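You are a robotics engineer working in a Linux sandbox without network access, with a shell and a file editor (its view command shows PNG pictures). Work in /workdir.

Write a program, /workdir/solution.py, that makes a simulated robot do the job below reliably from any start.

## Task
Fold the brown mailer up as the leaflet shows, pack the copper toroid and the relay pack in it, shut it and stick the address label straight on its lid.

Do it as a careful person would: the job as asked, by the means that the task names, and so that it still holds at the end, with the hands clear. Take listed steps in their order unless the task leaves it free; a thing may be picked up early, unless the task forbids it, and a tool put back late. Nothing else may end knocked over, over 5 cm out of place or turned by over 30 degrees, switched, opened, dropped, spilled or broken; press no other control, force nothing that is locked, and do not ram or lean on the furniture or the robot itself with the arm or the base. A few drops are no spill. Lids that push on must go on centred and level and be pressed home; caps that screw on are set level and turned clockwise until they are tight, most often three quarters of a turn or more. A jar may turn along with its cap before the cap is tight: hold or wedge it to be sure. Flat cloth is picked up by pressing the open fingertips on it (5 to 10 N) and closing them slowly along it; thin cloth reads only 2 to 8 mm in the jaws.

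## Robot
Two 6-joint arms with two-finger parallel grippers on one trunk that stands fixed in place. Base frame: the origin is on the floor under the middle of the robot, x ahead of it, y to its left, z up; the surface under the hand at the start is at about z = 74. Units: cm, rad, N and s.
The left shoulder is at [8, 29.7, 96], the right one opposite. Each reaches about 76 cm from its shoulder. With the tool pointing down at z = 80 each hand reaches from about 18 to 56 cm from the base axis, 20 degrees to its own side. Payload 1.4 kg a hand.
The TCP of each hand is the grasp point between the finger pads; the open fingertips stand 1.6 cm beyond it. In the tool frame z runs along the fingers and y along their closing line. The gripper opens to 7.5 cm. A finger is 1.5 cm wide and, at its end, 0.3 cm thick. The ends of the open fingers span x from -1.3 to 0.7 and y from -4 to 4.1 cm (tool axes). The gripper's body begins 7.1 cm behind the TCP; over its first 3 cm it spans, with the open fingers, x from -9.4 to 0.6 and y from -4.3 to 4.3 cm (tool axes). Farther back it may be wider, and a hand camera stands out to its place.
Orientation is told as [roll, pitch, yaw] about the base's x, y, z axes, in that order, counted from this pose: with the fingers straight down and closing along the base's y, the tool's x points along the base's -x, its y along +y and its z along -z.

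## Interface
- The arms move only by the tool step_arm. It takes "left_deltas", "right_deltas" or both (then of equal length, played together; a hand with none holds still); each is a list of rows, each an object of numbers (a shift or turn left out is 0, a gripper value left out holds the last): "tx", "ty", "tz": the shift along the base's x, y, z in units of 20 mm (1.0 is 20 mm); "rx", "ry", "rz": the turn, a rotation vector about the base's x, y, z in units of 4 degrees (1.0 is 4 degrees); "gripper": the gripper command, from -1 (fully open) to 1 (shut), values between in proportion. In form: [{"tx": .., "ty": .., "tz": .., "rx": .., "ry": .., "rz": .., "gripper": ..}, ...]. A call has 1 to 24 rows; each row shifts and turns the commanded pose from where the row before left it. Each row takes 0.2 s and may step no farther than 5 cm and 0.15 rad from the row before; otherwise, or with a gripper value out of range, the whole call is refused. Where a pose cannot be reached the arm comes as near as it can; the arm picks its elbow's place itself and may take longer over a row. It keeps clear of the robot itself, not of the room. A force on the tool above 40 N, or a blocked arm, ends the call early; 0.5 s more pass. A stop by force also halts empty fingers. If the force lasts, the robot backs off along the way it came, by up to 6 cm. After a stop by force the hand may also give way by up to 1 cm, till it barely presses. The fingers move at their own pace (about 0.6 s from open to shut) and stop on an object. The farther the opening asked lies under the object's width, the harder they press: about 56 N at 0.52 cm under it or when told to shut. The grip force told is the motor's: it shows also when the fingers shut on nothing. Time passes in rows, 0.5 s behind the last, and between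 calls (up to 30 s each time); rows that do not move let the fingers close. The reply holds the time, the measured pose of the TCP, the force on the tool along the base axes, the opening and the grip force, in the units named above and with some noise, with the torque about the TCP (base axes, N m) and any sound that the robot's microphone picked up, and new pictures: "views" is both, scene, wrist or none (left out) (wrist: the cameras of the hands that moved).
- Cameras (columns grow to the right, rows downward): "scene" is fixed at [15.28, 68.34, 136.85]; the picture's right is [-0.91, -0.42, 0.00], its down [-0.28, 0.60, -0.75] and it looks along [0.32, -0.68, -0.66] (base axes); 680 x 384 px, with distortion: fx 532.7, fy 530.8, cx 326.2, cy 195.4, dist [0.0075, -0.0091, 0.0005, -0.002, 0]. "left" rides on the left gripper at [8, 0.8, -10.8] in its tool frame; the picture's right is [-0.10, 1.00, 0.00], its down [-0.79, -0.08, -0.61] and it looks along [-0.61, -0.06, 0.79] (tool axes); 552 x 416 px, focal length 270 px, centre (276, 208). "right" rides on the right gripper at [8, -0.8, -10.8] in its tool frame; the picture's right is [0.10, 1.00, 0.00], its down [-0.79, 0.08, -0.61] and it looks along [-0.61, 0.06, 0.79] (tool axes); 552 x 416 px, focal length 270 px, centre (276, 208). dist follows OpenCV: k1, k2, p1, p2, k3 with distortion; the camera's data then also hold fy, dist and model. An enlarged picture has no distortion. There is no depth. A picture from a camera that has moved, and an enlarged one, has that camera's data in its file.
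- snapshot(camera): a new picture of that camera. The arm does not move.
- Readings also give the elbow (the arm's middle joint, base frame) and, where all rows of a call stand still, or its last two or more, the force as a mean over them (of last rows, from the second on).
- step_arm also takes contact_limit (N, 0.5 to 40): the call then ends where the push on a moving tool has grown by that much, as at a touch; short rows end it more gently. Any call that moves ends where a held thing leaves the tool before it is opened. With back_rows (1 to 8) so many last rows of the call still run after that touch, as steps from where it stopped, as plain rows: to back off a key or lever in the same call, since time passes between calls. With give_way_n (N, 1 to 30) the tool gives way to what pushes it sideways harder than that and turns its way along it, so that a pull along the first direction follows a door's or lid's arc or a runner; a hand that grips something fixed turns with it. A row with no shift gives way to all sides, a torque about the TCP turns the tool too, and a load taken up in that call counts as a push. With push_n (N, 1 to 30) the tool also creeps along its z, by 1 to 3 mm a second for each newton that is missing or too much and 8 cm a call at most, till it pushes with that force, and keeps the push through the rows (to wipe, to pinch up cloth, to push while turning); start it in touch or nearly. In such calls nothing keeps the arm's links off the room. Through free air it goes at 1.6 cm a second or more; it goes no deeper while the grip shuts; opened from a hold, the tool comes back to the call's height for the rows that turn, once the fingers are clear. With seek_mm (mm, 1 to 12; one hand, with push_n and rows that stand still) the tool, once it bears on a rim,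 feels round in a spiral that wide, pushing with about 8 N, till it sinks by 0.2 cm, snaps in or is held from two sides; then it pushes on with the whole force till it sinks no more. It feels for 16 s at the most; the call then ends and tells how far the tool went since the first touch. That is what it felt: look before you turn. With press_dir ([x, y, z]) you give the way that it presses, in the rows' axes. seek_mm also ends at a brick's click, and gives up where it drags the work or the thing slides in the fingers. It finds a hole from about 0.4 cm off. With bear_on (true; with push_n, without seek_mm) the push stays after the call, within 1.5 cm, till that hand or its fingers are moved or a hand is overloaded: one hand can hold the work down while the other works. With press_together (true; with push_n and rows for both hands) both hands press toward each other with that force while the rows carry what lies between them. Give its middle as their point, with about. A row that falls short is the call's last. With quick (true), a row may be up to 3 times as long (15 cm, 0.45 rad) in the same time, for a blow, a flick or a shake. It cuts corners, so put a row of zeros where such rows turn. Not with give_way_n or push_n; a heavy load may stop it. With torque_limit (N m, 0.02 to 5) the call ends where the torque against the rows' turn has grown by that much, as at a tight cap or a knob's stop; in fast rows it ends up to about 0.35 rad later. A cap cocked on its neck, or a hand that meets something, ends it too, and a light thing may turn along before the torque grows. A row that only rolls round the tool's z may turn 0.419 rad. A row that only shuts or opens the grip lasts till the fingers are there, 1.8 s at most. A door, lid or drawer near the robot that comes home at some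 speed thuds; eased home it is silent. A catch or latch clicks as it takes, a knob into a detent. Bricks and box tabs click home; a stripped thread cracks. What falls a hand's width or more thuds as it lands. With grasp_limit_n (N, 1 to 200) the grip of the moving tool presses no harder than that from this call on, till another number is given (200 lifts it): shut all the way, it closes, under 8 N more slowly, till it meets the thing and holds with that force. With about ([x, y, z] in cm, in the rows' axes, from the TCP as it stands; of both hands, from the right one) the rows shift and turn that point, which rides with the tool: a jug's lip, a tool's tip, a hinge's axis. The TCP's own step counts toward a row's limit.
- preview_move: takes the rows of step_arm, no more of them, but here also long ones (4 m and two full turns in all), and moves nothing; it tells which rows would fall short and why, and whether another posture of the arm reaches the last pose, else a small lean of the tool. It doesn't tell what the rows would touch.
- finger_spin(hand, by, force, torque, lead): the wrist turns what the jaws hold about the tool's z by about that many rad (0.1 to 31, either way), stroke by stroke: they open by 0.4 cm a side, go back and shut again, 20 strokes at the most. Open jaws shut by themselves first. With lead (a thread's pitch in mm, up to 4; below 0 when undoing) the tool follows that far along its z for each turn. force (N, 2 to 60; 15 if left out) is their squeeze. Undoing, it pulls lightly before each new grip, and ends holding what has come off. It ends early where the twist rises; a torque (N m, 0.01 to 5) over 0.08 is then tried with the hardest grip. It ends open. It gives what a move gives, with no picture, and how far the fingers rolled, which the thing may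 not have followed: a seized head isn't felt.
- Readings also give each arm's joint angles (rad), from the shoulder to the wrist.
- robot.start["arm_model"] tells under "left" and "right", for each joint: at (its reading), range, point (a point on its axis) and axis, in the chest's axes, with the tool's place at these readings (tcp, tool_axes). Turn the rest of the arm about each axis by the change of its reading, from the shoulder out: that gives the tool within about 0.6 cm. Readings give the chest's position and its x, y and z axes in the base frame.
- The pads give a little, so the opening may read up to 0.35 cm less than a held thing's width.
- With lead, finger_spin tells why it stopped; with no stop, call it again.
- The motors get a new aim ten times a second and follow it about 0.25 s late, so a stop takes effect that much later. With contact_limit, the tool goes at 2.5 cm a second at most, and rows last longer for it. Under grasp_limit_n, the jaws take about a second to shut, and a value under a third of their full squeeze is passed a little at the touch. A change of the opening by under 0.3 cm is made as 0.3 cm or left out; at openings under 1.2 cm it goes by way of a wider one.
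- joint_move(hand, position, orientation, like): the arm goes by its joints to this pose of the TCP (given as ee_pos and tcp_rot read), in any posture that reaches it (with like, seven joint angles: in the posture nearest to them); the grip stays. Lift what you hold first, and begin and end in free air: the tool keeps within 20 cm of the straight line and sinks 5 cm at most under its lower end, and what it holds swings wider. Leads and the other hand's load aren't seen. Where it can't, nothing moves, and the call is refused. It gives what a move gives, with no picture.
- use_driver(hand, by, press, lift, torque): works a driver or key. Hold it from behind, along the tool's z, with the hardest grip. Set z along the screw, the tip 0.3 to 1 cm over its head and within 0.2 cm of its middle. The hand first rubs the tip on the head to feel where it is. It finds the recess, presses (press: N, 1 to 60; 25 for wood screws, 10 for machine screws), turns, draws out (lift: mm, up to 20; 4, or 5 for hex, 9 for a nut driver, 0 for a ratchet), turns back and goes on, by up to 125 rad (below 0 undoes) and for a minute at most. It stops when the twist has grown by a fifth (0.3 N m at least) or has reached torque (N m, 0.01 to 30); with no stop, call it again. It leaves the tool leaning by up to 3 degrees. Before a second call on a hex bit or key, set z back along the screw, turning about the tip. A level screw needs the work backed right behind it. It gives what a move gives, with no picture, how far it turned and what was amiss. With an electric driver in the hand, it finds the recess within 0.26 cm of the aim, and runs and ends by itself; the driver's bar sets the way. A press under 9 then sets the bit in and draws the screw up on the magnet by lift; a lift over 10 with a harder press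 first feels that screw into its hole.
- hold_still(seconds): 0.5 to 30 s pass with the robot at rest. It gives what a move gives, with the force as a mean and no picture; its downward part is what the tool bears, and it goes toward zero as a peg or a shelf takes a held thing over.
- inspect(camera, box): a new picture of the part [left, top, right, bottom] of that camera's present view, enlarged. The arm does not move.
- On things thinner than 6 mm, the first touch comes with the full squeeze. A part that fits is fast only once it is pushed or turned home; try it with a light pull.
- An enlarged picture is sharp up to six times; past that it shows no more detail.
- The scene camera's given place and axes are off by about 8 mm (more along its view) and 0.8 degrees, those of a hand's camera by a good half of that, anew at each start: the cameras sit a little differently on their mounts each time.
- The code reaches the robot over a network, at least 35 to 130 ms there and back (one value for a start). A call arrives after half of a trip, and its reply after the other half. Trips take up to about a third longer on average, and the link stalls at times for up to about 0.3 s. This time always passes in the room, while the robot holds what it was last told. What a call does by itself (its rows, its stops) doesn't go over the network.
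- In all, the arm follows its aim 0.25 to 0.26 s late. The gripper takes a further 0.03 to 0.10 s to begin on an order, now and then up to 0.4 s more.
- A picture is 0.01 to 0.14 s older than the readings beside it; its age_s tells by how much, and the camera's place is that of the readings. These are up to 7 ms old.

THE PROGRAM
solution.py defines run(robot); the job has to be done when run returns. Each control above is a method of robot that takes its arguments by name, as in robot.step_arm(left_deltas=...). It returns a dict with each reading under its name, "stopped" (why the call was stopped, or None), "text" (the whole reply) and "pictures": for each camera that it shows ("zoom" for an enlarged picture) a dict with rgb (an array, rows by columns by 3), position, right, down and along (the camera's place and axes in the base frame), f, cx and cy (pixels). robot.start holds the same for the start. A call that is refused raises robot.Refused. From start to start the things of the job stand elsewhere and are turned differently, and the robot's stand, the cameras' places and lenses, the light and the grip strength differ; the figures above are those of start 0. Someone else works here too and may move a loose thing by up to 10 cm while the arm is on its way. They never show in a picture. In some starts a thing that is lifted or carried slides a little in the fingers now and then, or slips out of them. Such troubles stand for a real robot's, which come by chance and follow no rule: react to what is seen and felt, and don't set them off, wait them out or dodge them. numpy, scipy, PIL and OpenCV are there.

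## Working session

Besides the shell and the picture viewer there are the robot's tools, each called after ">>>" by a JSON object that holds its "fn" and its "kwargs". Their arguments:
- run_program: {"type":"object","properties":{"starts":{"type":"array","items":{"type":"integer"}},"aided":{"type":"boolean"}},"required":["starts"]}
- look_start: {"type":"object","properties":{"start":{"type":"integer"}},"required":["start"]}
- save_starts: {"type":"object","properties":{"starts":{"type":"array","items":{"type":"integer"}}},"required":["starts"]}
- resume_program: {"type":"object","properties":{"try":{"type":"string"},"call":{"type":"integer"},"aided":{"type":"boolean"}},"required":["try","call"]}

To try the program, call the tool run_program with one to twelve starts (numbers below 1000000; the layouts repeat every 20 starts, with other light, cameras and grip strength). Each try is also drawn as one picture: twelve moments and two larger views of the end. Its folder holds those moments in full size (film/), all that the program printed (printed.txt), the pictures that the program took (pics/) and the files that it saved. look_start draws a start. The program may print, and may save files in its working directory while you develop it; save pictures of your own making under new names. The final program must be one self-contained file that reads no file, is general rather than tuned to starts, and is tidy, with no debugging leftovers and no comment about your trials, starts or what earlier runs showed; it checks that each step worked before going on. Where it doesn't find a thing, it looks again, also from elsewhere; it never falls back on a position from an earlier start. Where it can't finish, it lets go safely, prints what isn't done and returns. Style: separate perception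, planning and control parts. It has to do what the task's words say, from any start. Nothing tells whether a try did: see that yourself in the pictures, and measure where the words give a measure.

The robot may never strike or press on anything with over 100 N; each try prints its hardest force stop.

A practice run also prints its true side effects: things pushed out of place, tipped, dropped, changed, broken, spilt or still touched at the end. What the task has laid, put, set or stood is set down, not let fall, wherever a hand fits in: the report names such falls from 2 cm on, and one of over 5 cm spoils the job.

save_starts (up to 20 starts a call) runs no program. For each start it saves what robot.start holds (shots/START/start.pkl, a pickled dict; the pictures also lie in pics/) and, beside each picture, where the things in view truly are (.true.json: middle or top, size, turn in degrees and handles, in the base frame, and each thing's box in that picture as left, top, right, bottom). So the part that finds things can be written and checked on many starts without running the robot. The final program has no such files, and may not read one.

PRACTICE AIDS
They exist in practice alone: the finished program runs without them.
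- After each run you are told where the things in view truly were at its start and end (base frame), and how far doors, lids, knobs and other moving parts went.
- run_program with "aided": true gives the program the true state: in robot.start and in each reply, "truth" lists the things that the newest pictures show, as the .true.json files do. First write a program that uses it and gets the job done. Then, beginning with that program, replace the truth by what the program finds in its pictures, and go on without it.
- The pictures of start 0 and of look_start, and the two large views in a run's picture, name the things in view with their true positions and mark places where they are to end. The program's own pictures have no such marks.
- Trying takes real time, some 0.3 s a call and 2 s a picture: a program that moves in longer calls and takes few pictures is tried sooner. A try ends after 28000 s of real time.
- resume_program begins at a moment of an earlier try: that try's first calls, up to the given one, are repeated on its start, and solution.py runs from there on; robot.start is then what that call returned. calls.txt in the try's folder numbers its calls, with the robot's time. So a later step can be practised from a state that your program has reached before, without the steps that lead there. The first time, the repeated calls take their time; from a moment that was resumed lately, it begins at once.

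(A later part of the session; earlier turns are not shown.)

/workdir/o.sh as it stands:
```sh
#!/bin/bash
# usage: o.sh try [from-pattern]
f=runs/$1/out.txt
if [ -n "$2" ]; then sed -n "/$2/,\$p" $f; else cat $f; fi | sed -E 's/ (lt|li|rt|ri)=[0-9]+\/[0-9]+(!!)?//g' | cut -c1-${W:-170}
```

```bash
cd /workdir && cat src/22_tracking.py; sed -n 1,110p src/20_belief.py
```

```text
# ---------------------------------------------------------------- perception: the mailer's edges


class Outline:
    """Points along the edges of the mailer's panels."""

    def __init__(self, spacing=0.4):
        points, outward, panel = [], [], []
        for index, (_, _, _, corners) in enumerate(PANELS.values()):
            for a, b in zip(corners, np.roll(corners, -1, 0)):
                count = max(1, int(np.linalg.norm(b - a) / spacing))
                points += [a + (b - a) * (i + 0.5) / count for i in range(count)]
                outward += [np.cross(unit(b - a), Z)] * count
                panel += [index] * count
        self.points, self.outward, self.panel = np.array(points), np.array(outward), np.array(panel)
        self.carries = np.array([[name in family(hinge) for hinge in HINGES] for name in PANEL_NAMES])


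OUTLINE = Outline()


class Model:
    """The mailer at a pose and a set of hinge angles."""

    def __init__(self, box, angles):
        local = panel_poses(angles)
        self.poses = np.array([box @ local[name] for name in PANEL_NAMES])
        own = self.poses[OUTLINE.panel]
        self.points = np.einsum("nij,nj->ni", own[:, :3, :3], OUTLINE.points) + own[:, :3, 3]
        self.outward, self.faces = np.einsum("nij,nj->ni", own[:, :3, :3], OUTLINE.outward), own[:, :3, 2]

    def first_hit(self, eye, rays):
        """For each ray, the depth at which it first meets a panel (inf for none), and that panel's normal."""
        nearest, normals = np.full(len(rays), np.inf), np.zeros_like(rays)
        for t, (_, _, _, corners) in zip(self.poses, PANELS.values()):
            start, way = (eye - t[:3, 3]) @ t[:3, :3], rays @ t[:3, :3]
            depth = (CARD / 2 - start[2]) / np.where(np.abs(way[:, 2]) < 1e-9, 1e-9, way[:, 2])
            spots = (start + depth[:, None] * way)[:, :2]
            near = np.flatnonzero((depth > 0) & (depth < nearest)
                                  & np.all((spots > corners.min(0)[:2]) & (spots < corners.max(0)[:2]), 1))
            hit = near[inside_polygon(corners, spots[near])] if len(near) else near
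            nearest[hit], normals[hit] = depth[hit], t[:3, 2]
        return nearest, normals

    def jacobian(self, belief, chosen, gradients):
        """Rows for residuals with these gradients at some outline points, over the mailer's part of the state."""
        points = self.points[chosen]
        rows = np.zeros((len(points), len(belief.mean)))
        rows[:, belief.part["box"]] = np.c_[gradients, np.cross(points - self.poses[0, :3, 3], gradients)]
        for j, name in enumerate(HINGES):
            _, pivot, axis, _ = PANELS[name]
            t = self.poses[j + 1]
            lever = np.cross(points - apply(t, pivot), gradients) @ (t[:3, :3] @ axis)
            rows[:, belief.hinge(name)] = lever * OUTLINE.carries[OUTLINE.panel[chosen], j]
        return rows


class Edges:
    """The outline points that a picture should show as an edge, with their pixels and outward normals there."""

    def __init__(self, picture, model, among=slice(None)):
        self.picture, self.model, eye = picture, model, picture.pose[:3, 3]
        chosen = np.arange(len(model.points))[among]
        depth = apply(inv(picture.pose), model.points[chosen])[:, 2]
        pixels = picture.project(model.points[chosen])
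        chosen, depth, pixels = (a[(depth > 3) & np.all((pixels > 3) & (pixels < picture.size - 4), 1)] for a in (chosen, depth, pixels))
        points, outward, faces = model.points[chosen], model.outward[chosen], model.faces[chosen]
        tangents = picture.project(points + 0.05 * np.cross(faces, outward)) - pixels
        normals = tangents[:, ::-1] * [1, -1] / (np.linalg.norm(tangents, axis=1, keepdims=True) + 1e-9)
        normals *= np.sign(np.sum(normals * (picture.project(points + 0.05 * outward) - pixels), 1))[:, None]
        scale = picture.f / depth
        probes = pixels + normals * scale[:, None] * vec(0, 0.1, 0.5)[:, None, None]
        hits, behind = model.first_hit(eye, picture.rays(probes.reshape(-1, 2)))
        hits, behind = hits.reshape(3, -1), behind.reshape(3, -1, 3)
        skyline = np.isinf(hits[1:]).all(0)
        stands_out = (hits[1] > depth + 1) | (np.abs(np.sum(behind[2] * faces, 1)) < 0.85)
        keep = skyline | ((hits[0] > depth - 0.3) & (hits[2] > depth - 1) & np.isfinite(hits[2]) & stands_out)
        self.chosen, self.pixels, self.normals, self.scale, self.skyline = (a[keep] for a in (chosen, pixels, normals, scale, skyline))

    def across(self, image, offsets, border=0.0):
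        """An image's values at these offsets (pixels) along each normal."""
        if not len(self.chosen):
            return np.zeros((0, np.shape(offsets)[-1]))
        return sample(image.astype(np.float32), self.pixels[:, None] + self.normals[:, None] * offsets[..., None], border)

    def strengths(self, reach):
        """Offsets, and at each how clear an edge the picture has there (1 is barely clear), where it is not hidden."""
        picture, offsets = self.picture, np.arange(-reach - 2, reach + 2.1, 0.5)
        warmth, light = self.across(picture.warmth, offsets, np.nan), self.across(np.log(picture.colours.light), offsets, np.nan)
        hidden = self.across(picture.colours.hidden, offsets, 1.0) > 0
        cooler = np.nan_to_num(warmth[:, :-4] - warmth[:, 4:]) * (warmth[:, 4:] < 0.3) / 0.07
        shaded = np.nan_to_num(np.abs(light[:, :-4] - light[:, 4:])) * (np.minimum(warmth[:, :-4], warmth[:, 4:]) > 0.36) / 0.12
        clear = ~(hidden[:, :-4] | hidden[:, 4:])
        return offsets[2:-2], np.where(self.skyline[:, None], cooler, np.minimum(shaded, 5)) * clear, clear[:, clear.shape[1] // 2]

    def matches(self, reach):
        """For the points with a clear edge within reach: their places in these arrays, and that edge's offset."""
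        offsets, strengths, seen = self.strengths(reach)
        rows = np.arange(len(strengths))
        best = np.clip(np.argmax(strengths * np.exp(-0.5 * (offsets / reach) ** 2), 1), 2, len(offsets) - 3)
        near = np.maximum(np.stack([strengths[rows, best + k] for k in range(-2, 3)], 1), 0)
        good = np.flatnonzero((strengths[rows, best] > 1) & seen & (self.skyline | (reach <= 12)))
        return good, (offsets[best] + 0.5 * (near @ np.arange(-2, 3)) / (near.sum(1) + 1e-9))[good]

    def support(self):
        """Evidence for the edges being where they are drawn, less that of the table showing inside them."""
        offsets, strengths, seen = self.strengths(3)
        found = np.clip(strengths * np.exp(-0.5 * (offsets / 3) ** 2) / 1.5, 0, 1).max(1, initial=0)
        bare = self.across(self.picture.colours.pale, -0.3 * self.scale[:, None])[:, 0] * self.skyline
        beyond = self.across(self.picture.colours.pale, 0.4 * self.scale[:, None])[:, 0]
        return np.sum((found - np.where(self.skyline & (beyond == 0), 0.1, 0.35) - bare) * seen)

    def contradictions(self, table):
        """How many probes beside the silhouette show table for card or card for table, and how many tell either."""
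        colours, sides = self.picture.colours, self.scale[:, None] * [-0.6, 1.2]
        pale, brown = self.across(colours.pale, sides) > 0.5, self.across(colours.brown, sides) > 0.5
        outside = np.isinf(self.model.first_hit(self.picture.pose[:3, 3], self.picture.rays(self.pixels + self.normals * sides[:, 1:]))[0])
        inside = np.isfinite(self.model.first_hit(self.picture.pose[:3, 3], self.picture.rays(self.pixels + self.normals * sides[:, :1]))[0])
        ground = self.picture.on_level(self.pixels + self.normals * sides[:, 1:], TABLE_Z)
        telling = (inside & outside & self.skyline & table.shows_bare(ground) & (self.picture.rays(self.pixels)[:, 2] < 0) & (pale | brown).all(1))
        telling &= pale[:, 1] | (self.across(colours.light, sides)[:, 1] > 0.45)
        return vec(np.sum(telling & (pale[:, 0] | brown[:, 1])), np.sum(telling))


def fit_mailer(belief, pictures, reaches=(20, 12, 8, 5, 3, 3)):
    """Updates the belief from these pictures; returns the number of edge points that agree."""
    prior, precision = belief.mean.copy(), np.linalg.inv(belief.cov)
    for reach in reaches:
        model, rows, misses, trust = Model(belief.box, belief.angles), [], [], []
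        for picture in pictures:
            camera, pivot = belief.place_camera(picture)
            edges = Edges(picture, model)
            good, offsets = edges.matches(reach)
            chosen = edges.chosen[good]
            gradients = picture.gradients(model.points[chosen], edges.normals[good])
            rows.append(model.jacobian(belief, chosen, gradients)
                        - np.c_[gradients, np.cross(model.points[chosen] - pivot, gradients)] @ camera)
            misses.append(offsets)
            trust.append(np.where(edges.skyline[good], 1, 0.15) * min(1.0, (14 / np.median(np.r_[edges.scale, 1])) ** 2))
        rows, misses, trust = np.vstack(rows), np.concatenate(misses), np.concatenate(trust)
        step, sigma = np.zeros_like(prior), max(reach / 4, 0.8)
        for width in (reach / 2, reach / 4, reach / 5, reach / 5):
            weights = trust / (1 + ((misses - rows @ step) / width) ** 2) / sigma ** 2
            information = precision + rows.T @ (rows * weights[:, None])
            step = np.linalg.solve(information, rows.T @ (weights * misses) + precision @ (prior - belief.mean))
        belief.mean = belief.mean + step
    belief.cov = np.linalg.inv(information)
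    for picture in pictures:
        belief.place_camera(picture)
    return int(np.sum(np.abs(misses - rows @ step) < 1))


def fit_blank(belief, pictures):
    """Whether these pictures show the flat blank; fits the belief to them, one after the other."""
    frame = find_blank(pictures)
    if frame is not None:
        belief.put(frame, 2.5, 10)
        for picture in pictures:
            for hand in HANDS:
                belief.hand_moved(hand)
            fit_mailer(belief, [picture], (40, 28, 18, 12, 8, 5, 3, 3))
        for picture in pictures:
            belief.place_camera(picture)
    return frame is not None


def search_hinge(belief, pictures, name, table):
    """Sets a hinge's angle to the one that these pictures bear out best, with a slight liking for the expected one."""
    expected, (_, pivot, axis, _) = belief.angles[name], PANELS[name]
    carried = OUTLINE.carries[OUTLINE.panel, HINGES.index(name)] & (np.linalg.norm(np.cross(OUTLINE.points - pivot, axis), axis=1) > 0.4)

    def score(angle):
        model = Model(belief.box, {**belief.angles, name: angle})
        return sum(Edges(picture, model, carried).support() for picture in pictures) - 4 * min(1.0, abs(angle - expected) / rad(30))

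    def against(angle):
        model = Model(belief.box, {**belief.angles, name: angle})
        return sum(Edges(picture, model).contradictions(table)[0] for picture in pictures)

    angles = rad(np.arange(-6, 116, 2 if len(family(name)) > 2 else 3))
    scores = np.array([score(angle) for angle in angles])
    peaks = sorted(np.flatnonzero(scores == maximum_filter1d(scores, 7)), key=lambda i: -scores[i])[:4]
    belief.expect(name, deg(angles[max(peaks, key=lambda i: scores[i] - 0.4 * against(angles[i]))]), 3)


def reassess(belief, pictures, hinges, table):
    """Fits the mailer to the pictures when these hinges may stand at any angle."""
    trial = belief.copy()
    fit_mailer(trial, pictures)
    for name in hinges:
        search_hinge(trial, pictures, name, table)
        belief.expect(name, deg(trial.angles[name]), 3)
    fit_mailer(belief, pictures)


def relocate(belief, pictures, span=13.0):
    """Moves the mailer to where the pictures show card within its silhouette and table around it, if that is elsewhere."""
    box, model = belief.box, Model(belief.box, belief.angles)
    shifts = np.arange(-span, span + 0.1, 1.0)
    frames = np.array([box @ level(x, y, yaw, 0) for yaw in rad(np.arange(-45, 46, 5)) for x in shifts for y in shifts] + [box])
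    scores = np.zeros(len(frames))
    for picture in pictures:
        edges = Edges(picture, model)
        evidence = np.float32(picture.colours.brown * 1.0 - picture.colours.pale)
        pixels, normals, scale = (a[edges.skyline][::3] for a in (edges.pixels, edges.normals, edges.scale))
        for beyond in (-0.8, 0.8, 2.0) if len(pixels) else ():
            points = picture.pose[:3, 3] + picture.rays(pixels + normals * beyond * scale[:, None]) * (picture.f / scale)[:, None]
            moved = apply(inv(box), points) @ np.swapaxes(frames[:, :3, :3], 1, 2) + frames[:, None, :3, 3]
            scores += sample(evidence, picture.project(moved)).sum(1) * (1 if beyond < 0 else -0.5)
    best = frames[np.argmax(scores)]
    if scores[-1] < 0.8 * scores.max():
        belief.put(best, 1.0, 4)


def out_of_place(belief, pictures, table):
    """Whether these pictures contradict the mailer's believed silhouette."""
    model = Model(belief.box, belief.angles)
    against, telling = sum(Edges(picture, model).contradictions(table) for picture in pictures)
    return against > 8 + 0.4 * telling
# ---------------------------------------------------------------- perception: cameras and estimation


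class Picture:
    """An undistorted picture with its pinhole model and the pose that the robot reads for it."""

    def __init__(self, data, source):
        self.source = source
        self.f, self.centre = data["f"], vec(data["cx"] - 0.5, data["cy"] - 0.5)
        self.rgb = np.ascontiguousarray(data["rgb"])
        if np.any(data.get("dist", 0)):
            matrix = lambda fy: np.array([[self.f, 0, self.centre[0]], [0, fy, self.centre[1]], [0, 0, 1]])
            self.rgb = cv2.undistort(self.rgb, matrix(data["fy"]), np.array(data["dist"]), None, matrix(self.f))
        axes = np.array([data["right"], data["down"], data["along"]]).T
        self.read = pose(data["position"], Rotation.from_matrix(axes).as_matrix())
        self.pose, self.sleeves = self.read, np.zeros((0, 3))  # points along the white links of the robot's arms
        self.size = vec(*self.rgb.shape[1::-1])
        self.smooth = cv2.GaussianBlur(self.rgb.astype(np.float32), (0, 0), 0.7) + 4
        self.warmth = 1 - self.smooth[..., 2] / self.smooth[..., 0]

    def colours(self):
        return Colours(self)

    def project(self, points):
        local = apply(inv(self.pose), points)
        return local[..., :2] / np.maximum(local[..., 2:], 1e-3) * self.f + self.centre

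    def covered(self):
        """Where the arms' white links may be in the way."""
        mask = np.zeros(self.rgb.shape[:2], np.uint8)
        for pixel, depth in zip(self.project(self.sleeves), apply(inv(self.pose), self.sleeves)[:, 2]):
            if depth > 6 and np.abs(pixel).max() < 1e4:
                cv2.circle(mask, pixel.astype(int).tolist(), int(5.5 * self.f / depth), 1, -1)
        return mask > 0

    def rays(self, pixels):
        flat = (np.asarray(pixels, float) - self.centre) / self.f
        return np.concatenate([flat, np.ones_like(flat[..., :1])], -1) @ self.pose[:3, :3].T

    def on_level(self, pixels, height):
        """Where the rays of these pixels meet a level plane."""
        rays = self.rays(pixels)
        return self.pose[:3, 3] + rays * (height - self.pose[2, 3]) / rays[..., 2:]

    def gradients(self, points, normals):
        """How the pixel of each point moves along its normal as the point moves in the room."""
        local = apply(inv(self.pose), points)
        along = -np.sum(normals * local[:, :2], 1) / local[:, 2]
        return (np.c_[normals, along] * self.f / local[:, 2:]) @ self.pose[:3, :3].T


def disc(radius):
    return cv2.getStructuringElement(cv2.MORPH_ELLIPSE, (2 * int(round(radius)) + 1,) * 2)


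class Colours:
    """Masks of a picture's colours, judged against the pale table."""

    def __init__(self, picture):
        rgb = picture.smooth
        bright = rgb.max(2)
        pale = (picture.warmth < 0.3) & (bright > 0.6 * np.percentile(bright, 95))
        ground = np.median(rgb[pale], 0) if pale.mean() > 0.02 else np.percentile(bright, 95) * vec(1, 0.95, 0.87)
        red, green, blue = np.moveaxis(rgb / ground, -1, 0)
        self.light = green
        self.dark = np.maximum(red, blue) < 0.42
        self.pale = (np.abs(np.log(blue / red)) < 0.2) & (green > 0.55)
        sleeve = picture.covered() & (blue > 0.75 * red)
        self.hidden = cv2.dilate(np.uint8((bright < 85) & (blue > 0.66 * red) | sleeve), np.ones((5, 5)))
        self.pale &= ~sleeve
        self.card = (blue < 0.75 * red) & (red < 1.4 * green) & (red > green) & (red > 0.45)
        self.brown = (blue < 0.66 * red) & (red < 1.6 * green)
        self.copper = (red > 1.55 * green) & (blue < 0.8 * green + 0.04) & (red > 0.25)
        self.purple = (red > 1.12 * green + 0.03) & (blue > 1.1 * green + 0.03)


def sample(image, pixels, border=0.0):
    pixels = pixels.astype(np.float32)
    return cv2.remap(image, pixels[..., 0], pixels[..., 1], cv2.INTER_LINEAR, borderValue=[border] * 3)


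def twisted(t, twist):
    """A pose shifted, and turned about its own origin, along the base's axes."""
    return pose(t[:3, 3] + twist[:3], rot(twist[3:]) @ t[:3, :3])


def gravity_torques(tool, points, axes):
    """Rough torque (N m) that the links' weight puts on each joint."""
    centres = [points[0], (points[1] + points[2]) / 2, (points[2] + points[3]) / 2, points[4], points[5],
               apply(tool, [-4.4, 0, -10])]
    weights = vec(0, 1.4, 1.0, 0.45, 0.4, 0.7) * 0.0981
    return vec(*[np.cross(weights[j:] @ (np.array(centres[j:]) - points[j]), -Z) @ axes[j] for j in range(6)])


def error_basis(kinematics, q, drive):
    """Twists of the true tool against the read one, a column for each unknown of unit variance:
    joint offsets, the tool's seat, sag, play (drive: each joint's last direction) and the arm's footing."""
    tool, points, axes = kinematics.chain(q)
    joints = np.vstack([np.cross(axes, tool[:3, 3] - points).T, axes.T]) * rad(1)
    seat = np.kron(np.diag([0.4, rad(1.5)]), tool[:3, :3])
    sag = joints * gravity_torques(tool, points, axes) * vec(0, 0.1, 0.1, 1, 1, 0)
    shift = np.eye(6, 3) * 0.3
    lean = np.vstack([np.cross(np.eye(3), tool[:3, 3] - points[0]).T, np.eye(3)]) * rad(0.6)
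    return np.hstack([joints * 1.5, seat, sag[:, 1:5], joints * drive * 0.15, shift, lean])


class Belief:
    """Gaussian estimate of both arms' errors, the scene camera's error and the mailer's state."""
```

```bash
cd /workdir && W=190 ./o.sh 139_start164 "TASK rolling call 547" | grep -v "^  look" | grep -v "^     at" | head -60; echo .....;  W=190 ./o.sh 139_start169 "TASK rolling call 395" | grep -v "^  look" | grep -v "^     at" | head -24
```

```text
TASK rolling call 547 t 1261 real 1773 cpu 300
  move [ 36.5 -14.8 -89. ] -> [ 37.5  -3.  -92. ]
     held[552] l tip [-4.6 -4.5  2.9] w 0.24 f [-3.2, 5.5, 9.2]  
  obs[561] box [ 37.2  -3.3 -92.4] err [0.2 0.6 0.6] front=89/89 rfe=88/89
     held[566] l tip [-4.5 -4.3  3. ] w 0.24 f [5.2, -1.8, 6.7]  
     under[572] r tip [19.3 -2.4  1. ] w 0.00 f [2.7, -4.0, -4.3]  front=89 back=88
     curled[582] r tip [7.6 0.2 2.2] w 2.46 f [-0.7, 3.7, 5.5]  ri=60 ro=89 rt=98 rfe=89 rbe=89 front=89
     light[585] r tip [8.1 0.2 2.4] w 0.92 f [-0.3, 1.0, -5.5]  
   [586] heard: click
     stroked[586] r tip [8.2 0.  0.8] w 0.95 f [0.7, 1.6, 9.8]  
   [588] right hand out of reach, approached as far as the arm can: row 10 (row 10: the arm would meet the robot's body
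rolling: a move fell short
     trouble: rt=83 rfe=89 front=89 ro=89 ri=95 rbe=89 ['roll', 'roll', 'seat_tab', 'play', 'play', 'play_rows', '<lambda>', '_', 'send']
   [590] right hand out of reach, approached as far as the arm can: row 2 (row 2: the arm would meet the robot's body; 
  obs[598] box [ 36.7  -3.1 -93.4] err [0.1 0.6 0.6] front=89/90 rfe=89/89
TASK rolling call 598 t 1348 real 1907 cpu 312
  move [ 36.7  -3.1 -93.4] -> [ 39.  -6. -92.]
     held[603] l tip [-4.2 -4.1  3.1] w 0.24 f [4.7, -3.4, 6.7]  
  obs[612] box [ 38.9  -5.8 -91.9] err [0.2 0.7 1.1] ro=89/88 ri=95/-2!! rfe=89/89
     held[617] l tip [-4.4 -4.2  3.1] w 0.24 f [4.6, -3.4, 7.4]  
     under[622] r tip [19.4 -2.2  1.1] w 0.00 f [2.1, -4.6, -4.7]  front=90 back=89 ro=89 rfe=89
     curled[632] r tip [ 8.7 -0.6  1.4] w 2.40 f [-1.0, 1.4, 3.5]  rfe=89 ro=89 ri=95 rt=83 rbe=89 front=90
     light[635] r tip [ 8.3 -0.5  1.4] w 0.92 f [0.7, 2.9, -5.1]  
     stroked[636] r tip [ 8.4 -0.5  0.6] w 0.95 f [-1.0, 0.5, 11.8]  
     light[639] r tip [ 8.4 -0.1  2. ] w 0.92 f [1.2, -1.6, 0.4]  
     stroked[640] r tip [ 8.5 -0.1  0.9] w 0.95 f [-0.1, -1.5, 12.5]  
     light[643] r tip [ 8.4 -0.1  2.1] w 0.92 f [-1.3, -1.4, 0.0]  
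     stroked[644] r tip [ 8.6 -0.3  0.5] w 0.92 f [-0.9, -1.1, 13.0]  
     light[647] r tip [8.4 0.3 2.2] w 0.92 f [-1.6, -0.2, -0.5]  
     stroked[648] r tip [ 8.6 -0.2  0.4] w 0.92 f [1.3, 0.3, 14.3]  
rolling: the right wall's tab did not click
     trouble: front=89 rt=91 rfe=89 ri=87 ro=89 rbe=89 ['roll', 'roll', 'seat_tab']
  obs[661] box [ 38.7  -5.6 -92.1] err [0.2 0.6 0.9] ro=89/88 ri=87/-4!! rfe=89/89
TASK rolling call 661 t 1470 real 2099 cpu 331
     held[666] l tip [-4.3 -4.1  3.1] w 0.24 f [5.6, -3.9, 6.9]  
     under[671] r tip [19.9 -1.9  1.2] w 0.00 f [2.7, -7.8, -5.5]  front=90 back=89 ro=89 rfe=89
     curled[681] r tip [ 8.8 -0.6  1.5] w 2.38 f [0.8, 2.6, 4.1]  ro=89 ri=87 rfe=89 rt=91 rbe=89 front=89
     light[684] r tip [ 8.2 -0.4  1.6] w 0.92 f [0.8, 2.0, -5.5]  
     stroked[685] r tip [ 8.3 -0.5  0.6] w 0.95 f [0.4, 0.7, 9.1]  
     light[688] r tip [ 8.3 -0.4  1.9] w 0.92 f [-1.3, -2.1, -0.2]  
     stroked[689] r tip [ 8.4 -0.4  0.7] w 0.95 f [-2.1, -2.6, 14.8]  
     light[692] r tip [ 8.5 -0.2  2. ] w 0.92 f [-2.5, 0.5, -0.4]  
     stroked[693] r tip [ 8.5 -0.4  0.7] w 0.95 f [-1.3, -0.9, 15.2]  
     light[696] r tip [ 8.4 -0.2  1.9] w 0.92 f [-0.7, 1.1, -0.5]  
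     stroked[697] r tip [ 8.6 -0.5  0.5] w 0.92 f [-0.1, 0.4, 14.9]  
rolling: the right wall's tab did not click
     trouble: rt=89 front=89 rfe=89 ri=90 ro=89 ['roll', 'roll', 'seat_tab']
  obs[710] box [ 38.5  -5.2 -91.9] err [0.1 0.7 1.1] ro=89/89 rfe=89/89
TASK rolling call 710 t 1562 real 2235 cpu 338
     held[715] l tip [-4.6 -4.2  2.9] w 0.24 f [5.0, -3.7, 5.5]  
     under[720] r tip [19.7 -2.1  1.2] w 0.00 f [1.8, -8.0, -3.7]  front=90 back=89 ro=89 rfe=89
     curled[730] r tip [ 8.8 -0.5  1.4] w 2.40 f [-0.1, 1.9, 2.3]  ro=89 ri=90 rfe=89 rt=88 rbe=89 front=89
     light[733] r tip [ 8.3 -0.3  1.4] w 0.92 f [-0.6, 0.7, -4.7]  
     stroked[734] r tip [ 8.4 -0.4  0.5] w 0.95 f [-1.2, 0.5, 12.3]  
     light[737] r tip [ 8.4 -0.3  1.7] w 0.92 f [-0.5, -2.4, 0.0]  
     stroked[738] r tip [ 8.5 -0.3  0.7] w 0.95 f [-1.0, -0.9, 13.9]  
     light[741] r tip [ 8.4 -0.3  1.9] w 0.92 f [-1.5, -1.4, 0.2]  
     stroked[742] r tip [ 8.6 -0.3  0.7] w 0.95 f [-0.5, -0.1, 15.8]  
     light[745] r tip [ 8.4 -0.2  2.1] w 0.92 f [-1.1, 0.1, 0.0]  
     stroked[746] r tip [ 8.6 -0.4  0.4] w 0.92 f [-1.7, 0.0, 18.0]  
.....
TASK rolling call 395 t 813 real 1098 cpu 106
     held[398] r tip [ 4.5 -4.4  2.6] w 0.23 f [5.4, 3.2, 7.0]  
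     under[405] l tip [-19.1  -2.1   0.9] w 0.00 f [5.4, 4.4, -4.3]  front=88 back=88
     curled[415] l tip [-9.  -0.3  1.4] w 2.42 f [-1.2, -0.8, 3.2]  lfe=85 lbe=85 front=88
     light[418] l tip [-8.3 -0.   1.5] w 0.27 f [1.6, -3.6, -8.6]  
rolling: the left wall's tab did not click
     trouble: front=88 lfe=86 lbe=86 back=88 ['roll', 'roll', 'seat_tab']
  obs[429] box [ 37.7   6.  -96.8] err [-0.4 -0.4 -0.8] front=88/89 lfe=86/88
TASK rolling call 429 t 873 real 1183 cpu 113
     held[432] r tip [ 4.7 -4.3  2.8] w 0.23 f [4.3, 2.2, 7.8]  
     under[438] l tip [-19.2  -2.    0.9] w 0.00 f [5.8, 3.1, -4.8]  front=88 back=88
     curled[448] l tip [-7.5  0.8  2.3] w 2.46 f [-1.8, -3.1, 6.7]  li=66 lo=88 lt=94 lbe=89 lfe=89 front=88
     light[451] l tip [-7.9  0.8  2.4] w 0.94 f [2.2, -2.5, -5.2]  
   [452] heard: click
     stroked[452] l tip [-8.   0.6  1. ] w 0.97 f [-1.1, 0.0, 9.7]  
  obs[460] box [ 37.7   5.6 -97.7] err [-0.4 -0.5 -0.7]
TASK relay pack call 460 t 932 real 1281 cpu 117
  item relay pack True [35.2 40.4 -0. ] [34.9, 40.8, 74.8] 1.0
     taken[469] l tip [-34.2  -7.2   0.3] w 4.13 f [0.7, 0.1, 4.0]  
     set down[478] l tip [-2.6  1.5  1.4] w 4.13 f [-5.1, 1.7, 4.1]  
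  obs[484] box [ 37.6   5.8 -97.3] err [-0.4 -0.4 -1.3]
TASK contents call 484 t 974 real 1315 cpu 120
  contents ['relay pack'] [(array([-3.43,  1.31,  1.13]), 0), (array([-33.4 ,   5.55,   0.84]), 0)]
  obs[490] box [ 37.6   5.8 -97.3] err [-0.4 -0.4 -1.3]
```

```bash
cd /workdir && W=190 ./o.sh 139_start165 "TASK lid" | head -48 | cut -c1-175; echo ....; W=190 ./o.sh 139_start179 "TASK lid" | head -34 | cut -c1-175; for s in 162 163 169 172; do echo == $s; W=190 ./o.sh 139_start$s "TASK lid" | grep -E "wedged|leaned|led|pressed|stopped|obs" | head -9| cut -c1-140; done
```

```text
TASK lid call 524 t 1201 real 1568 cpu 124
  look[527] box [ 38.5   0.8 -96.8] err [-0.1 -0.3 -0.8] lg=89/93
     held[528] r tip [ 0.5 -5.2  3.5] w 0.00 f [-3.5, -1.8, 2.8]  
  look[531] box [ 38.7   0.6 -96.8] err [ 0.1 -0.5 -0.8]
     wedged[532] l tip [-0.7  1.4 12.1] w 4.49 f [9.9, -2.8, 3.5]  
     kept[536] l tip [-0.6  0.2 11.5] w 4.37 f [-0.7, 0.2, 7.4] lag [ 0.1  0.3 -0.3] more [ 0.7  1.4 -1.5] 
     kept[540] l tip [-0.6 -0.3 10.7] w 4.37 f [-1.6, 1.1, 0.9] lag [0.1 0.2 0. ] more [ 1.2  2.8 -1.3] 
     kept[544] l tip [-0.7 -0.3 10. ] w 4.35 f [4.4, 0.5, 4.3] lag [ 0.1 -0.3  0. ] more [ 1.8  0.4 -1.5] 
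   [545] stopped in row 2 (left hand): the held thing left the tool; the commanded pose is now the measured one
     kept[547] l tip [-0.6 -1.   9.3] w 4.16 f [8.6, 0.6, 2.6] lag [ 0.  -0.1  0.1] more [ 1.8 -0.1 -1.5] 
     leaned[547] l tip [-0.6 -1.   9.3] w 4.16 f [8.6, 0.6, 2.6]  
   [549] stopped in row 3 (left hand): the held thing left the tool; the commanded pose is now the measured one
     kept[550] l tip [-0.4 -1.4  8.7] w 3.61 f [5.5, -1.9, 2.5] lag [-0.1  0.2 -0. ] more [-0.1  0.2 -0. ] 
     kept[551] l tip [-0.5 -1.5  8.2] w 3.74 f [4.0, -1.3, 0.2] lag [-0.1 -0.1 -0.2] more [-0.2  0.1 -0.3] 
     kept[554] l tip [-0.5 -1.7  7.7] w 3.76 f [2.1, 0.4, 6.8] lag [-0.  -0.1 -0.2] more [-0.3 -0.8 -1.4] 
     kept[555] l tip [-0.5 -2.2  7. ] w 3.76 f [2.2, 0.8, 8.0] lag [-0.   0.1 -0.1] more [-0.4 -0.7 -1.5] 
     led[555] l tip [-0.5 -2.2  7. ] w 3.76 f [2.2, 0.8, 8.0]  
     pressed[557] l tip [-0.9 -2.7  6.3] w 6.43 f [2.5, 1.5, 15.0]  lid=69 tuck=110 front=89 lg=89 back=91 rg=88
  obs[565] box [ 36.8   0.7 -89.9] err [ 0.  -0.3 -0.9] lid=35/36 tuck=80/76 lg=89/89 rg=88/89
TASK lid call 565 t 1301 real 1688 cpu 129
  look[569] box [ 36.8   0.6 -89.9] err [ 0.  -0.4 -0.9] tuck=80/76
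     held[570] r tip [ 1.4 -5.2  4. ] w 0.00 f [-5.0, -2.2, 2.2]  
  look[572] box [ 36.7   0.6 -90.1] err [-0.1 -0.4 -1.1] tuck=80/76
     wedged[573] l tip [-0.8  1.  11.1] w 4.56 f [9.8, -1.8, -0.5]  
     kept[576] l tip [-0.5  0.4 11.2] w 4.56 f [0.1, -0.2, -4.3] lag [-0.   0.1  0.1] more [1.2 2.5 1.6] 
     kept[579] l tip [-0.4 -0.2 10.6] w 4.56 f [-1.1, 1.1, 1.0] lag [-0.2  0.1  0.1] more [0.3 2.2 1.5] 
     kept[580] l tip [-0.5 -0.5 10. ] w 4.26 f [6.5, -1.4, -1.1] lag [-0.1 -0.1  0.1] more [0.3 2.  1.5] 
     kept[581] l tip [-0.5 -0.9  9.5] w 4.26 f [5.5, -3.1, -2.0] lag [-0.  -0.2 -0.1] more [0.2 1.7 1.4] 
     leaned[581] l tip [-0.5 -0.9  9.5] w 4.26 f [5.5, -3.1, -2.0]  
     kept[585] l tip [-0.3 -1.2  8.7] w 3.59 f [-0.4, 1.1, -3.0] lag [-0.2 -0.  -0. ] more [0.5 1.2 1.7] 
     kept[587] l tip [-0.5 -1.6  8. ] w 3.91 f [1.3, 0.6, 3.6] lag [-0.   0.   0.1] more [0.2 0.3 0.9] 
     kept[588] l tip [-0.5 -1.7  7.6] w 3.91 f [2.1, 0.6, 5.2] lag [-0.  -0.1 -0.1] more [0.1 0.2 0.8] 
     kept[589] l tip [-0.5 -1.9  7. ] w 3.91 f [1.8, 0.3, 4.5] lag [-0.  -0.2 -0.1] more [ 0.1 -0.   0.7] 
     led[589] l tip [-0.5 -1.9  7. ] w 3.91 f [1.8, 0.3, 4.5]  
     pressed[591] l tip [-1.2 -3.5  6.3] w 6.40 f [0.2, 3.9, 17.2]  tuck=49 front=91 lid=85 lg=89 back=91
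  obs[599] box [ 39.    0.3 -88.1] err [-0.1 -0.3 -1.1] lid=52/54 tuck=60/57 lg=89/91 rg=88/91
TASK lid call 599 t 1396 real 1796 cpu 136
lid: there is no room for the hands
     trouble: tuck=60 lg=89 rg=88 lid=52 ['shut', 'stroke', 'prepare']
  obs[606] box [ 39.    0.3 -88.1] err [-0.1 -0.3 -1.1] lid=52/54 tuck=60/56 lg=89/91 rg=88/92
TASK lid call 606 t 1430 real 1977 cpu 228
lid: there is no room for the hands
     trouble: tuck=60 lg=89 rg=88 lid=52 ['shut', 'stroke', 'prepare']
  obs[613] box [ 39.    0.3 -88.1] err [-0.1 -0.3 -1.1] lid=52/54 tuck=60/56 lg=89/91 rg=88/92
TASK lid call 613 t 1464 real 2083 cpu 305
lid: there is no room for the hands
     trouble: tuck=60 lg=89 rg=88 lid=52 ['shut', 'stroke', 'prepare']
  obs[620] box [ 39.    0.3 -88.1] err [-0.1 -0.3 -1.1] lid=52/54 tuck=60/57 lg=89/91 rg=88/92
....
TASK lid call 795 t 1767 real 2328 cpu 274
  move [ 37.9   0.5 -92.5] -> [  37.5   12.  -101. ]
  look[799] box [ 37.9   0.5 -92.5] err [-1.5  0.   0.5] lg=89/92
     held[800] l tip [-3.1 -4.5  3.3] w 0.23 f [5.9, -4.9, 7.7]  
  obs[809] box [  37.7   11.7 -101.8] err [-1.5  0.1  0.2] tuck=58/57 lg=89/92 rg=87/86
  look[813] box [  37.7   11.7 -101.9] err [-1.5  0.1  0.1] lg=89/92
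     held[814] l tip [-2.4 -4.9  3.5] w 0.00 f [-4.0, 0.7, 2.8]  
  look[817] box [  37.8   11.6 -101.5] err [-1.5  0.   0.5] lg=89/92
     wedged[818] r tip [ 0.2  1.3 12.1] w 4.52 f [6.7, 4.3, 2.4]  
     kept[822] r tip [ 0.3  0.1 11.4] w 4.29 f [-3.2, 0.3, 4.1] lag [ 0.2  0.3 -0.1] more [ 1.5  2.1 -0.5] 
     kept[823] r tip [ 0.5 -0.2 10.7] w 4.26 f [6.3, 8.0, 3.7] lag [0.1 0.1 0.1] more [ 1.6  2.2 -0.4] 
     kept[824] r tip [ 0.5 -0.9 10. ] w 4.26 f [6.5, 7.6, 2.7] lag [0.1 0.2 0.1] more [ 1.7  2.4 -0.2] 
     kept[827] r tip [ 0.6 -1.2  9.2] w 4.26 f [-1.4, 3.6, -0.8] lag [-0.1  0.   0.1] more [1.4 2.8 0.4] 
     leaned[827] r tip [ 0.6 -1.2  9.2] w 4.26 f [-1.4, 3.6, -0.8]  
lid: out of the left arm's reach
     trouble: front=89 tuck=65 lg=89 lid=23 back=91 ['shut', 'shut', 'release', 'play', 'play_rows', 'course']
  obs[837] box [  37.9   11.5 -102.4] err [-1.5  0.  -0.4] lid=22/22 tuck=65/64 lg=89/78!! rg=87/94!!
TASK left wing call 837 t 1865 real 2509 cpu 354
left wing: there is no room for the hands
     trouble: rg=87 tuck=65 lg=89 lid=22 ['fold_wing', 'stroke', 'prepare']
  obs[844] box [  37.9   11.5 -102.4] err [-1.5  0.  -0.4] lid=22/23 tuck=65/64 lg=89/88 rg=87/91
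TASK lid call 844 t 1898 real 2593 cpu 412
  move [  37.9   11.5 -102.4] -> [ 36.  15. -96.]
  look[849] box [  37.9   11.5 -102.4] err [-1.5  0.  -0.4] front=89/92 rg=87/90
     slid[851] l tip [-11.7  -4.2   3. ] w 0.00 f [7.3, 8.5, -1.3] lags [ 0.  -0.1 -0.3 -0.2] right [ -3.7 -15.1   3.8] 
  obs[856] box [ 36.2  15.1 -94.8] err [-1.5 -0.1  0.2] lid=22/23 tuck=65/64 lg=89/88 rg=87/90
lid: there is no room for the hands
     trouble: tuck=65 rg=87 lg=89 lid=22 ['shut', 'stroke', 'prepare']
  obs[863] box [ 36.2  15.1 -94.8] err [-1.5 -0.1  0.2] lid=22/23 tuck=65/64 lg=89/88 rg=87/89
TASK lid call 863 t 1979 real 2835 cpu 607
  move [ 36.2  15.1 -94.8] -> [ 36.  15. -96.]
  look[868] box [ 36.2  15.1 -94.8] err [-1.5 -0.1  0.2]
     slid[870] l tip [-8.8 -0.5  3.1] w 0.00 f [4.0, 14.0, -0.7] lags [-0.  -0.1 -0.2 -0.1] right [ 8.3 -7.4 -0.5] 
  obs[875] box [ 36.1  15.2 -95.4] err [-1.5 -0.1 -0.4] lid=22/23 tuck=65/64 lg=89/88 rg=87/88
== 162
     wedged[592] l tip [-0.3  1.3 12. ] w 4.54 f [7.2, -0.6, 1.0]  
     leaned[599] l tip [-0.6 -1.5  9.1] w 4.28 f [5.5, -0.7, 2.6]  
   [601] stopped in row 2 (left hand): the held thing left the tool; the commanded pose is now the measured one
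   [602] stopped in row 6 (left hand): the held thing left the tool; the commanded pose is now the measured one
   [610] stopped in row 2 (left hand): the held thing left the tool; the commanded pose is now the measured one
     led[613] l tip [-0.6 -2.3  6.7] w 3.85 f [-0.5, 2.2, 7.1]  
     pressed[615] l tip [-1.2 -3.8  5.6] w 6.41 f [3.3, 0.6, 15.7]  lid=91 tuck=88 front=89 lg=91 back=91
  obs[623] box [ 37.4   3.4 -88.5] err [0.7 0.3 0.5] lid=91/94 lg=91/90 rg=88/89
  obs[637] box [ 37.7 -14.5 -86.7] err [0.9 0.4 0.3] lg=91/90 rg=88/89
== 163
     wedged[583] r tip [ 0.4  1.5 12.2] w 4.51 f [8.8, 2.2, 2.6]  
   [584] stopped in row 6 (right hand): the held thing left the tool; the commanded pose is now the measured one
     leaned[593] r tip [ 0.7 -1.1  9.2] w 4.27 f [5.5, 5.0, 0.8]  
   [598] stopped in row 2 (right hand): the held thing left the tool; the commanded pose is now the measured one
   [603] stopped in row 3 (right hand): the held thing left the tool; the commanded pose is now the measured one
     led[610] r tip [ 0.6 -2.1  6.9] w 3.77 f [1.9, 0.5, 4.5]  
     pressed[612] r tip [ 1.5 -3.7  5.6] w 6.38 f [0.3, -4.5, 17.9]  front=89 tuck=88 lid=91 rg=88 back=91 lg=90
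  obs[620] box [ 38.5   0.4 -97.8] err [0.  1.3 2.2] front=89/90 back=91/89 lid=91/93 tuck=88/81!! lg=90/90 rg=88/90
  obs[655] box [ 38.5   0.5 -98.1] err [0.  1.3 1.9] front=89/90 back=91/89 lid=91/94 tuck=88/81!! lg=90/90 rg=88/90
== 169
  obs[622] box [ 37.1 -11.5 -86.8] err [-0.5 -0.4 -0.8] tuck=59/64 lg=90/91 rg=87/88
     wedged[629] l tip [-0.4  1.4 12. ] w 4.52 f [11.3, -6.3, 2.9]  
   [630] stopped in row 4 (left hand): the held thing left the tool; the commanded pose is now the measured one
   [631] stopped in row 3 (left hand): the held thing left the tool; the commanded pose is now the measured one
     leaned[642] l tip [-0.7 -1.1  9.2] w 4.25 f [5.1, -3.8, 1.3]  
   [644] stopped in row 7 (left hand): the held thing left the tool; the commanded pose is now the measured one
     led[653] l tip [-0.5 -2.3  6.8] w 3.82 f [0.6, 0.1, 7.1]  
     pressed[655] l tip [-1.  -3.8  5.6] w 6.40 f [2.1, 0.0, 12.0]  lid=91 tuck=88 front=89 lg=90 back=91
  obs[663] box [ 37.2 -11.5 -86.7] err [-0.5 -0.5 -0.7] lid=91/95 lg=90/89 rg=88/89
== 172
  obs[531] box [ 37.   11.7 -97. ] err [-1.   0.3  1. ] tuck=58/60 lg=90/92 rg=88/89
     wedged[536] r tip [ 0.5  1.3 12.1] w 4.57 f [8.4, 4.2, 1.7]  
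   [549] stopped in row 1 (right hand): the held thing left the tool; the commanded pose is now the measured one
     leaned[550] r tip [ 0.5 -1.1  9.5] w 4.25 f [-2.4, -6.3, 4.5]  
   [552] stopped in row 4 (right hand): the held thing left the tool; the commanded pose is now the measured one
     led[561] r tip [ 0.6 -2.2  7. ] w 3.74 f [0.4, -1.0, 7.7]  
     pressed[563] r tip [ 0.8 -2.9  5.8] w 6.41 f [3.4, 0.0, 10.7]  lid=86 tuck=93 front=89 rg=88 back=91
  obs[571] box [ 36.4  11.7 -98.4] err [-1.   0.3  0.6] lid=88/92 lg=90/89 rg=88/90
  obs[586] box [ 37.1   0.5 -94. ] err [-0.9  0.4  1. ] front=89/89 lid=91/94 lg=90/89 rg=88/90
```

```bash
cd /workdir && W=190 ./o.sh 139_start169 "TASK label" | head -34 | cut -c1-150; for s in 162 163 172; do echo == $s; W=190 ./o.sh 139_start$s "TASK label" | grep -E "label|pinched|twisted|tested|hovering|laid|left|stopped" | cut -c1-130; done; ls runs/139_start169 | grep -E "^s6[6-9]" | tr '\n' ' '
```

```text
TASK label call 663 t 1494 real 2106 cpu 251
  label right [ 41.45 -36.6   81.6  -96.06] [42.4, -36.0, 81.6] -95.0 0
  label right [ 41.28 -36.79  81.9  -96.06] [42.4, -36.0, 81.6] -95.0 0
     pinched[675] r tip [25.2 -0.1  7. ] w 0.00 f [3.3, -1.9, -3.5]  rg=88 lid=91 tuck=88 front=89 back=91
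     twisted[677] r tip [24.9  0.1  7.6] w 0.00 f [0.6, 1.0, -5.2]  
     tested[678] r tip [25.7 -0.   8.8] w 0.00 f [-0.9, -1.2, -4.1]  
     twisted[679] r tip [25.5  0.3  7.9] w 0.00 f [-2.7, -3.1, 2.5]  
     tested[680] r tip [25.2  0.2  8.9] w 0.00 f [-0.6, 1.6, -5.8]  
     twisted[681] r tip [25.3  0.1  7.4] w 0.00 f [-4.4, 4.0, 1.5]  
     tested[682] r tip [25.8  0.1  8.7] w 0.00 f [-4.0, -1.3, -0.1]  
     twisted[683] r tip [25.5  0.3  7.6] w 0.00 f [-3.4, -3.2, 3.5]  
     tested[684] r tip [25.1  0.1  8.8] w 0.00 f [-0.7, 0.5, -5.7]  
     twisted[685] r tip [25.2  0.3  7.6] w 0.00 f [-5.3, 3.4, 1.5]  
     tested[686] r tip [25.7 -0.1  8.8] w 0.00 f [-4.6, -2.2, 1.5]  
     twisted[687] r tip [25.5  0.3  7.7] w 0.00 f [-2.5, -3.1, 3.1]  
     tested[688] r tip [25.   0.1  8.7] w 0.00 f [-0.5, 1.2, -6.0]  
label: the label did not come off its backing
     trouble: rg=88 lid=91 front=89 tuck=88 back=91 ['stick_label', 'peel']
  obs[696] box [ 37.2 -11.5 -86.7] err [-0.5 -0.5 -0.7] lid=91/94 lg=90/89 rg=88/89
TASK label call 696 t 1573 real 2169 cpu 256
  label right [ 41.54 -36.54  81.6  -96.06] [42.4, -36.0, 81.5] -95.0 0
  label right [ 41.23 -36.75  81.91 -96.3 ] [42.4, -36.0, 81.5] -95.0 0
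     pinched[710] r tip [25.3 -0.1  7.1] w 0.00 f [2.8, -1.4, -5.1]  rg=88 lid=91 tuck=88 front=89 back=91
     twisted[712] r tip [25.1 -0.   7.3] w 0.00 f [-0.3, 2.2, -5.1]  
     tested[713] r tip [25.6 -0.   8.9] w 0.00 f [-4.0, -1.9, -1.1]  
     twisted[714] r tip [25.5  0.2  7.7] w 0.00 f [-4.4, -3.2, 2.5]  
     tested[715] r tip [25.2  0.1  8.7] w 0.00 f [0.1, 1.9, -5.7]  
     twisted[716] r tip [25.2 -0.   7.3] w 0.00 f [-4.0, 3.5, 0.8]  
     tested[717] r tip [25.6 -0.   8.8] w 0.00 f [-4.1, -1.6, 1.5]  
     twisted[718] r tip [25.5  0.2  7.8] w 0.00 f [-3.0, -3.1, 4.1]  
     tested[719] r tip [25.1  0.1  8.8] w 0.00 f [-0.5, 2.4, -6.3]  
     twisted[720] r tip [25.1  0.2  7.7] w 0.00 f [-3.7, 1.4, 2.5]  
     tested[721] r tip [25.6  0.1  8.7] w 0.00 f [-4.8, -2.4, 0.5]  
     twisted[722] r tip [25.4  0.4  7.6] w 0.00 f [-2.4, -2.1, 4.3]  
== 162
TASK label call 623 t 1382 real 1819 cpu 176
  label right [ 27.89 -36.71  81.6  -92.72] [26.8, -36.8, 81.6] -93.0 0
  label right [ 27.85 -36.63  81.82 -92.95] [26.8, -36.8, 81.6] -93.0 0
     pinched[646] r tip [ 20.8 -12.4   8.3] w 0.04 f [4.0, 0.9, 0.6]  rg=88 lg=91
     twisted[648] r tip [ 20.7 -12.4   8.4] w 0.14 f [1.9, 8.1, 6.9]  
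     tested[649] r tip [ 21.1 -12.7   8.3] w 0.04 f [5.4, -4.2, -14.5]  
     twisted[650] r tip [ 21.4 -12.1   8.2] w 0.04 f [1.1, -3.9, -0.3]  
     tested[651] r tip [ 21.  -12.4   9.3] w 0.04 f [1.0, 6.4, 1.5]  
  label left [ 39.04 -16.55  82.91 -81.42] [38.3, -16.2, 84.0] -79.0 9
     hovering[656] r tip [ 1.1  0.1 10. ] w 0.04 f [1.3, -2.2, 4.3] turn 7.9 
  label left [ 38.92 -16.37  82.69 -82.22] [38.0, -16.4, 83.7] -84.0 16
     hovering[659] r tip [ 1.2 -0.1  9.9] w 0.04 f [5.5, -0.4, -2.8] turn 6.9 
  label left [ 39.04 -16.53  82.99 -86.89] [38.0, -16.6, 84.0] -89.0 17
     hovering[661] r tip [ 1.2  0.  10.2] w 0.04 f [-0.2, -2.5, -3.5] turn 0.0 
     laid[664] r tip [ 1.1 -0.9  6.3] w 0.04 f [1.4, -1.6, 3.7]  
     left[669] r tip [ 1.2 -4.9  9.5] w 1.04 f [-0.3, -2.3, -4.1]  lid=91 back=91 lg=91 tuck=88 front=89 rg=88
  label left [ 37.95 -15.97  79.79 -88.25] [37.0, -16.5, 79.7] -89.0 3
The mailer is folded, packed, shut and labelled.
== 163
TASK label call 620 t 1310 real 1710 cpu 141
  label right [  44.25  -40.46   81.6  -121.37] [42.9, -42.1, 81.6] -123.0 0
  label right [  44.13  -40.58   81.7  -121.85] [42.9, -42.1, 81.6] -123.0 0
     pinched[630] r tip [39.3  9.7  8. ] w 0.00 f [1.1, -2.9, -0.8]  lg=90 rg=88 lid=91 front=89 tuck=88 back=91
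     twisted[632] r tip [39.1  9.8  8.3] w 0.00 f [2.0, 1.8, -6.5]  
     tested[633] r tip [39.5  9.7  9.3] w 0.00 f [-0.6, -1.4, -6.7]  
  label left [  38.99   -0.64   82.26 -101.33] [38.8, -2.0, 82.1] -103.0 33
     hovering[638] r tip [ 1.1 -1.   9.2] w 0.00 f [0.6, 2.1, 1.8] turn -3.8 
  label left [ 38.92  -0.67  82.21 -97.26] [38.7, -2.0, 82.2] -99.0 32
     hovering[641] r tip [ 1.2 -1.1  9.1] w 0.00 f [0.0, 0.7, -3.6] turn 0.5 
     laid[644] r tip [ 1.5 -1.4  6.2] w 0.00 f [-0.3, -4.1, 5.0]  
     left[649] r tip [ 1.2 -5.1  9.5] w 1.03 f [1.2, 0.7, -4.1]  lid=91 back=91 front=89 tuck=88 rg=88
  label left [ 38.79  -0.99  79.78 -99.18] [38.6, -2.2, 79.8] -101.0 3
The mailer is folded, packed, shut and labelled.
== 172
TASK label call 571 t 1364 real 1855 cpu 183
  label right [  32.55  -42.95   81.6  -108.  ] [32.5, -43.5, 81.6] -109.0 0
  label right [  32.32  -43.07   81.6  -108.  ] [32.5, -43.5, 81.6] -109.0 0
     pinched[592] r tip [43.5 -2.9  8. ] w 0.00 f [9.0, -2.2, -0.6]  lg=90 lid=91 front=89 tuck=88 back=91
     twisted[594] r tip [43.4 -2.8  8.1] w 0.00 f [-3.6, 4.1, 0.6]  
     tested[595] r tip [43.7 -3.2  9.4] w 0.00 f [2.8, -3.3, -2.0]  
  label left [ 37.49  -0.83  82.46 -98.66] [38.3, -1.1, 82.8] -100.0 27
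     hovering[602] r tip [ 1.1 -0.8  9.3] w 0.00 f [-1.0, -1.2, 2.4] turn -5.7 
  label left [ 37.61  -0.59  82.59 -94.27] [38.4, -0.9, 82.9] -95.0 27
     hovering[604] r tip [ 1.1 -0.6  9.3] w 0.00 f [1.0, 5.7, -3.0] turn -0.2 
     laid[610] r tip [ 1.1 -1.1  6.2] w 0.00 f [1.0, -1.1, 3.2]  
     left[615] r tip [ 1.1 -5.   9.6] w 1.04 f [2.9, -0.2, -3.8]  lid=91 back=91 tuck=88 front=89 lg=90 rg=88
  label left [ 37.28  -0.68  79.78 -94.72] [38.0, -1.0, 79.8] -95.0 3
The mailer is folded, packed, shut and labelled.
s663_obs_left.jpg s663_obs_right.jpg s663_obs_scene.jpg s665_label_right.jpg s669_label_right.jpg s676_pinched.jpg s690_trouble.jpg s696_obs_left.jpg s696_obs_right.jpg s696_obs_scene.jpg s698_label_right.jpg 
```

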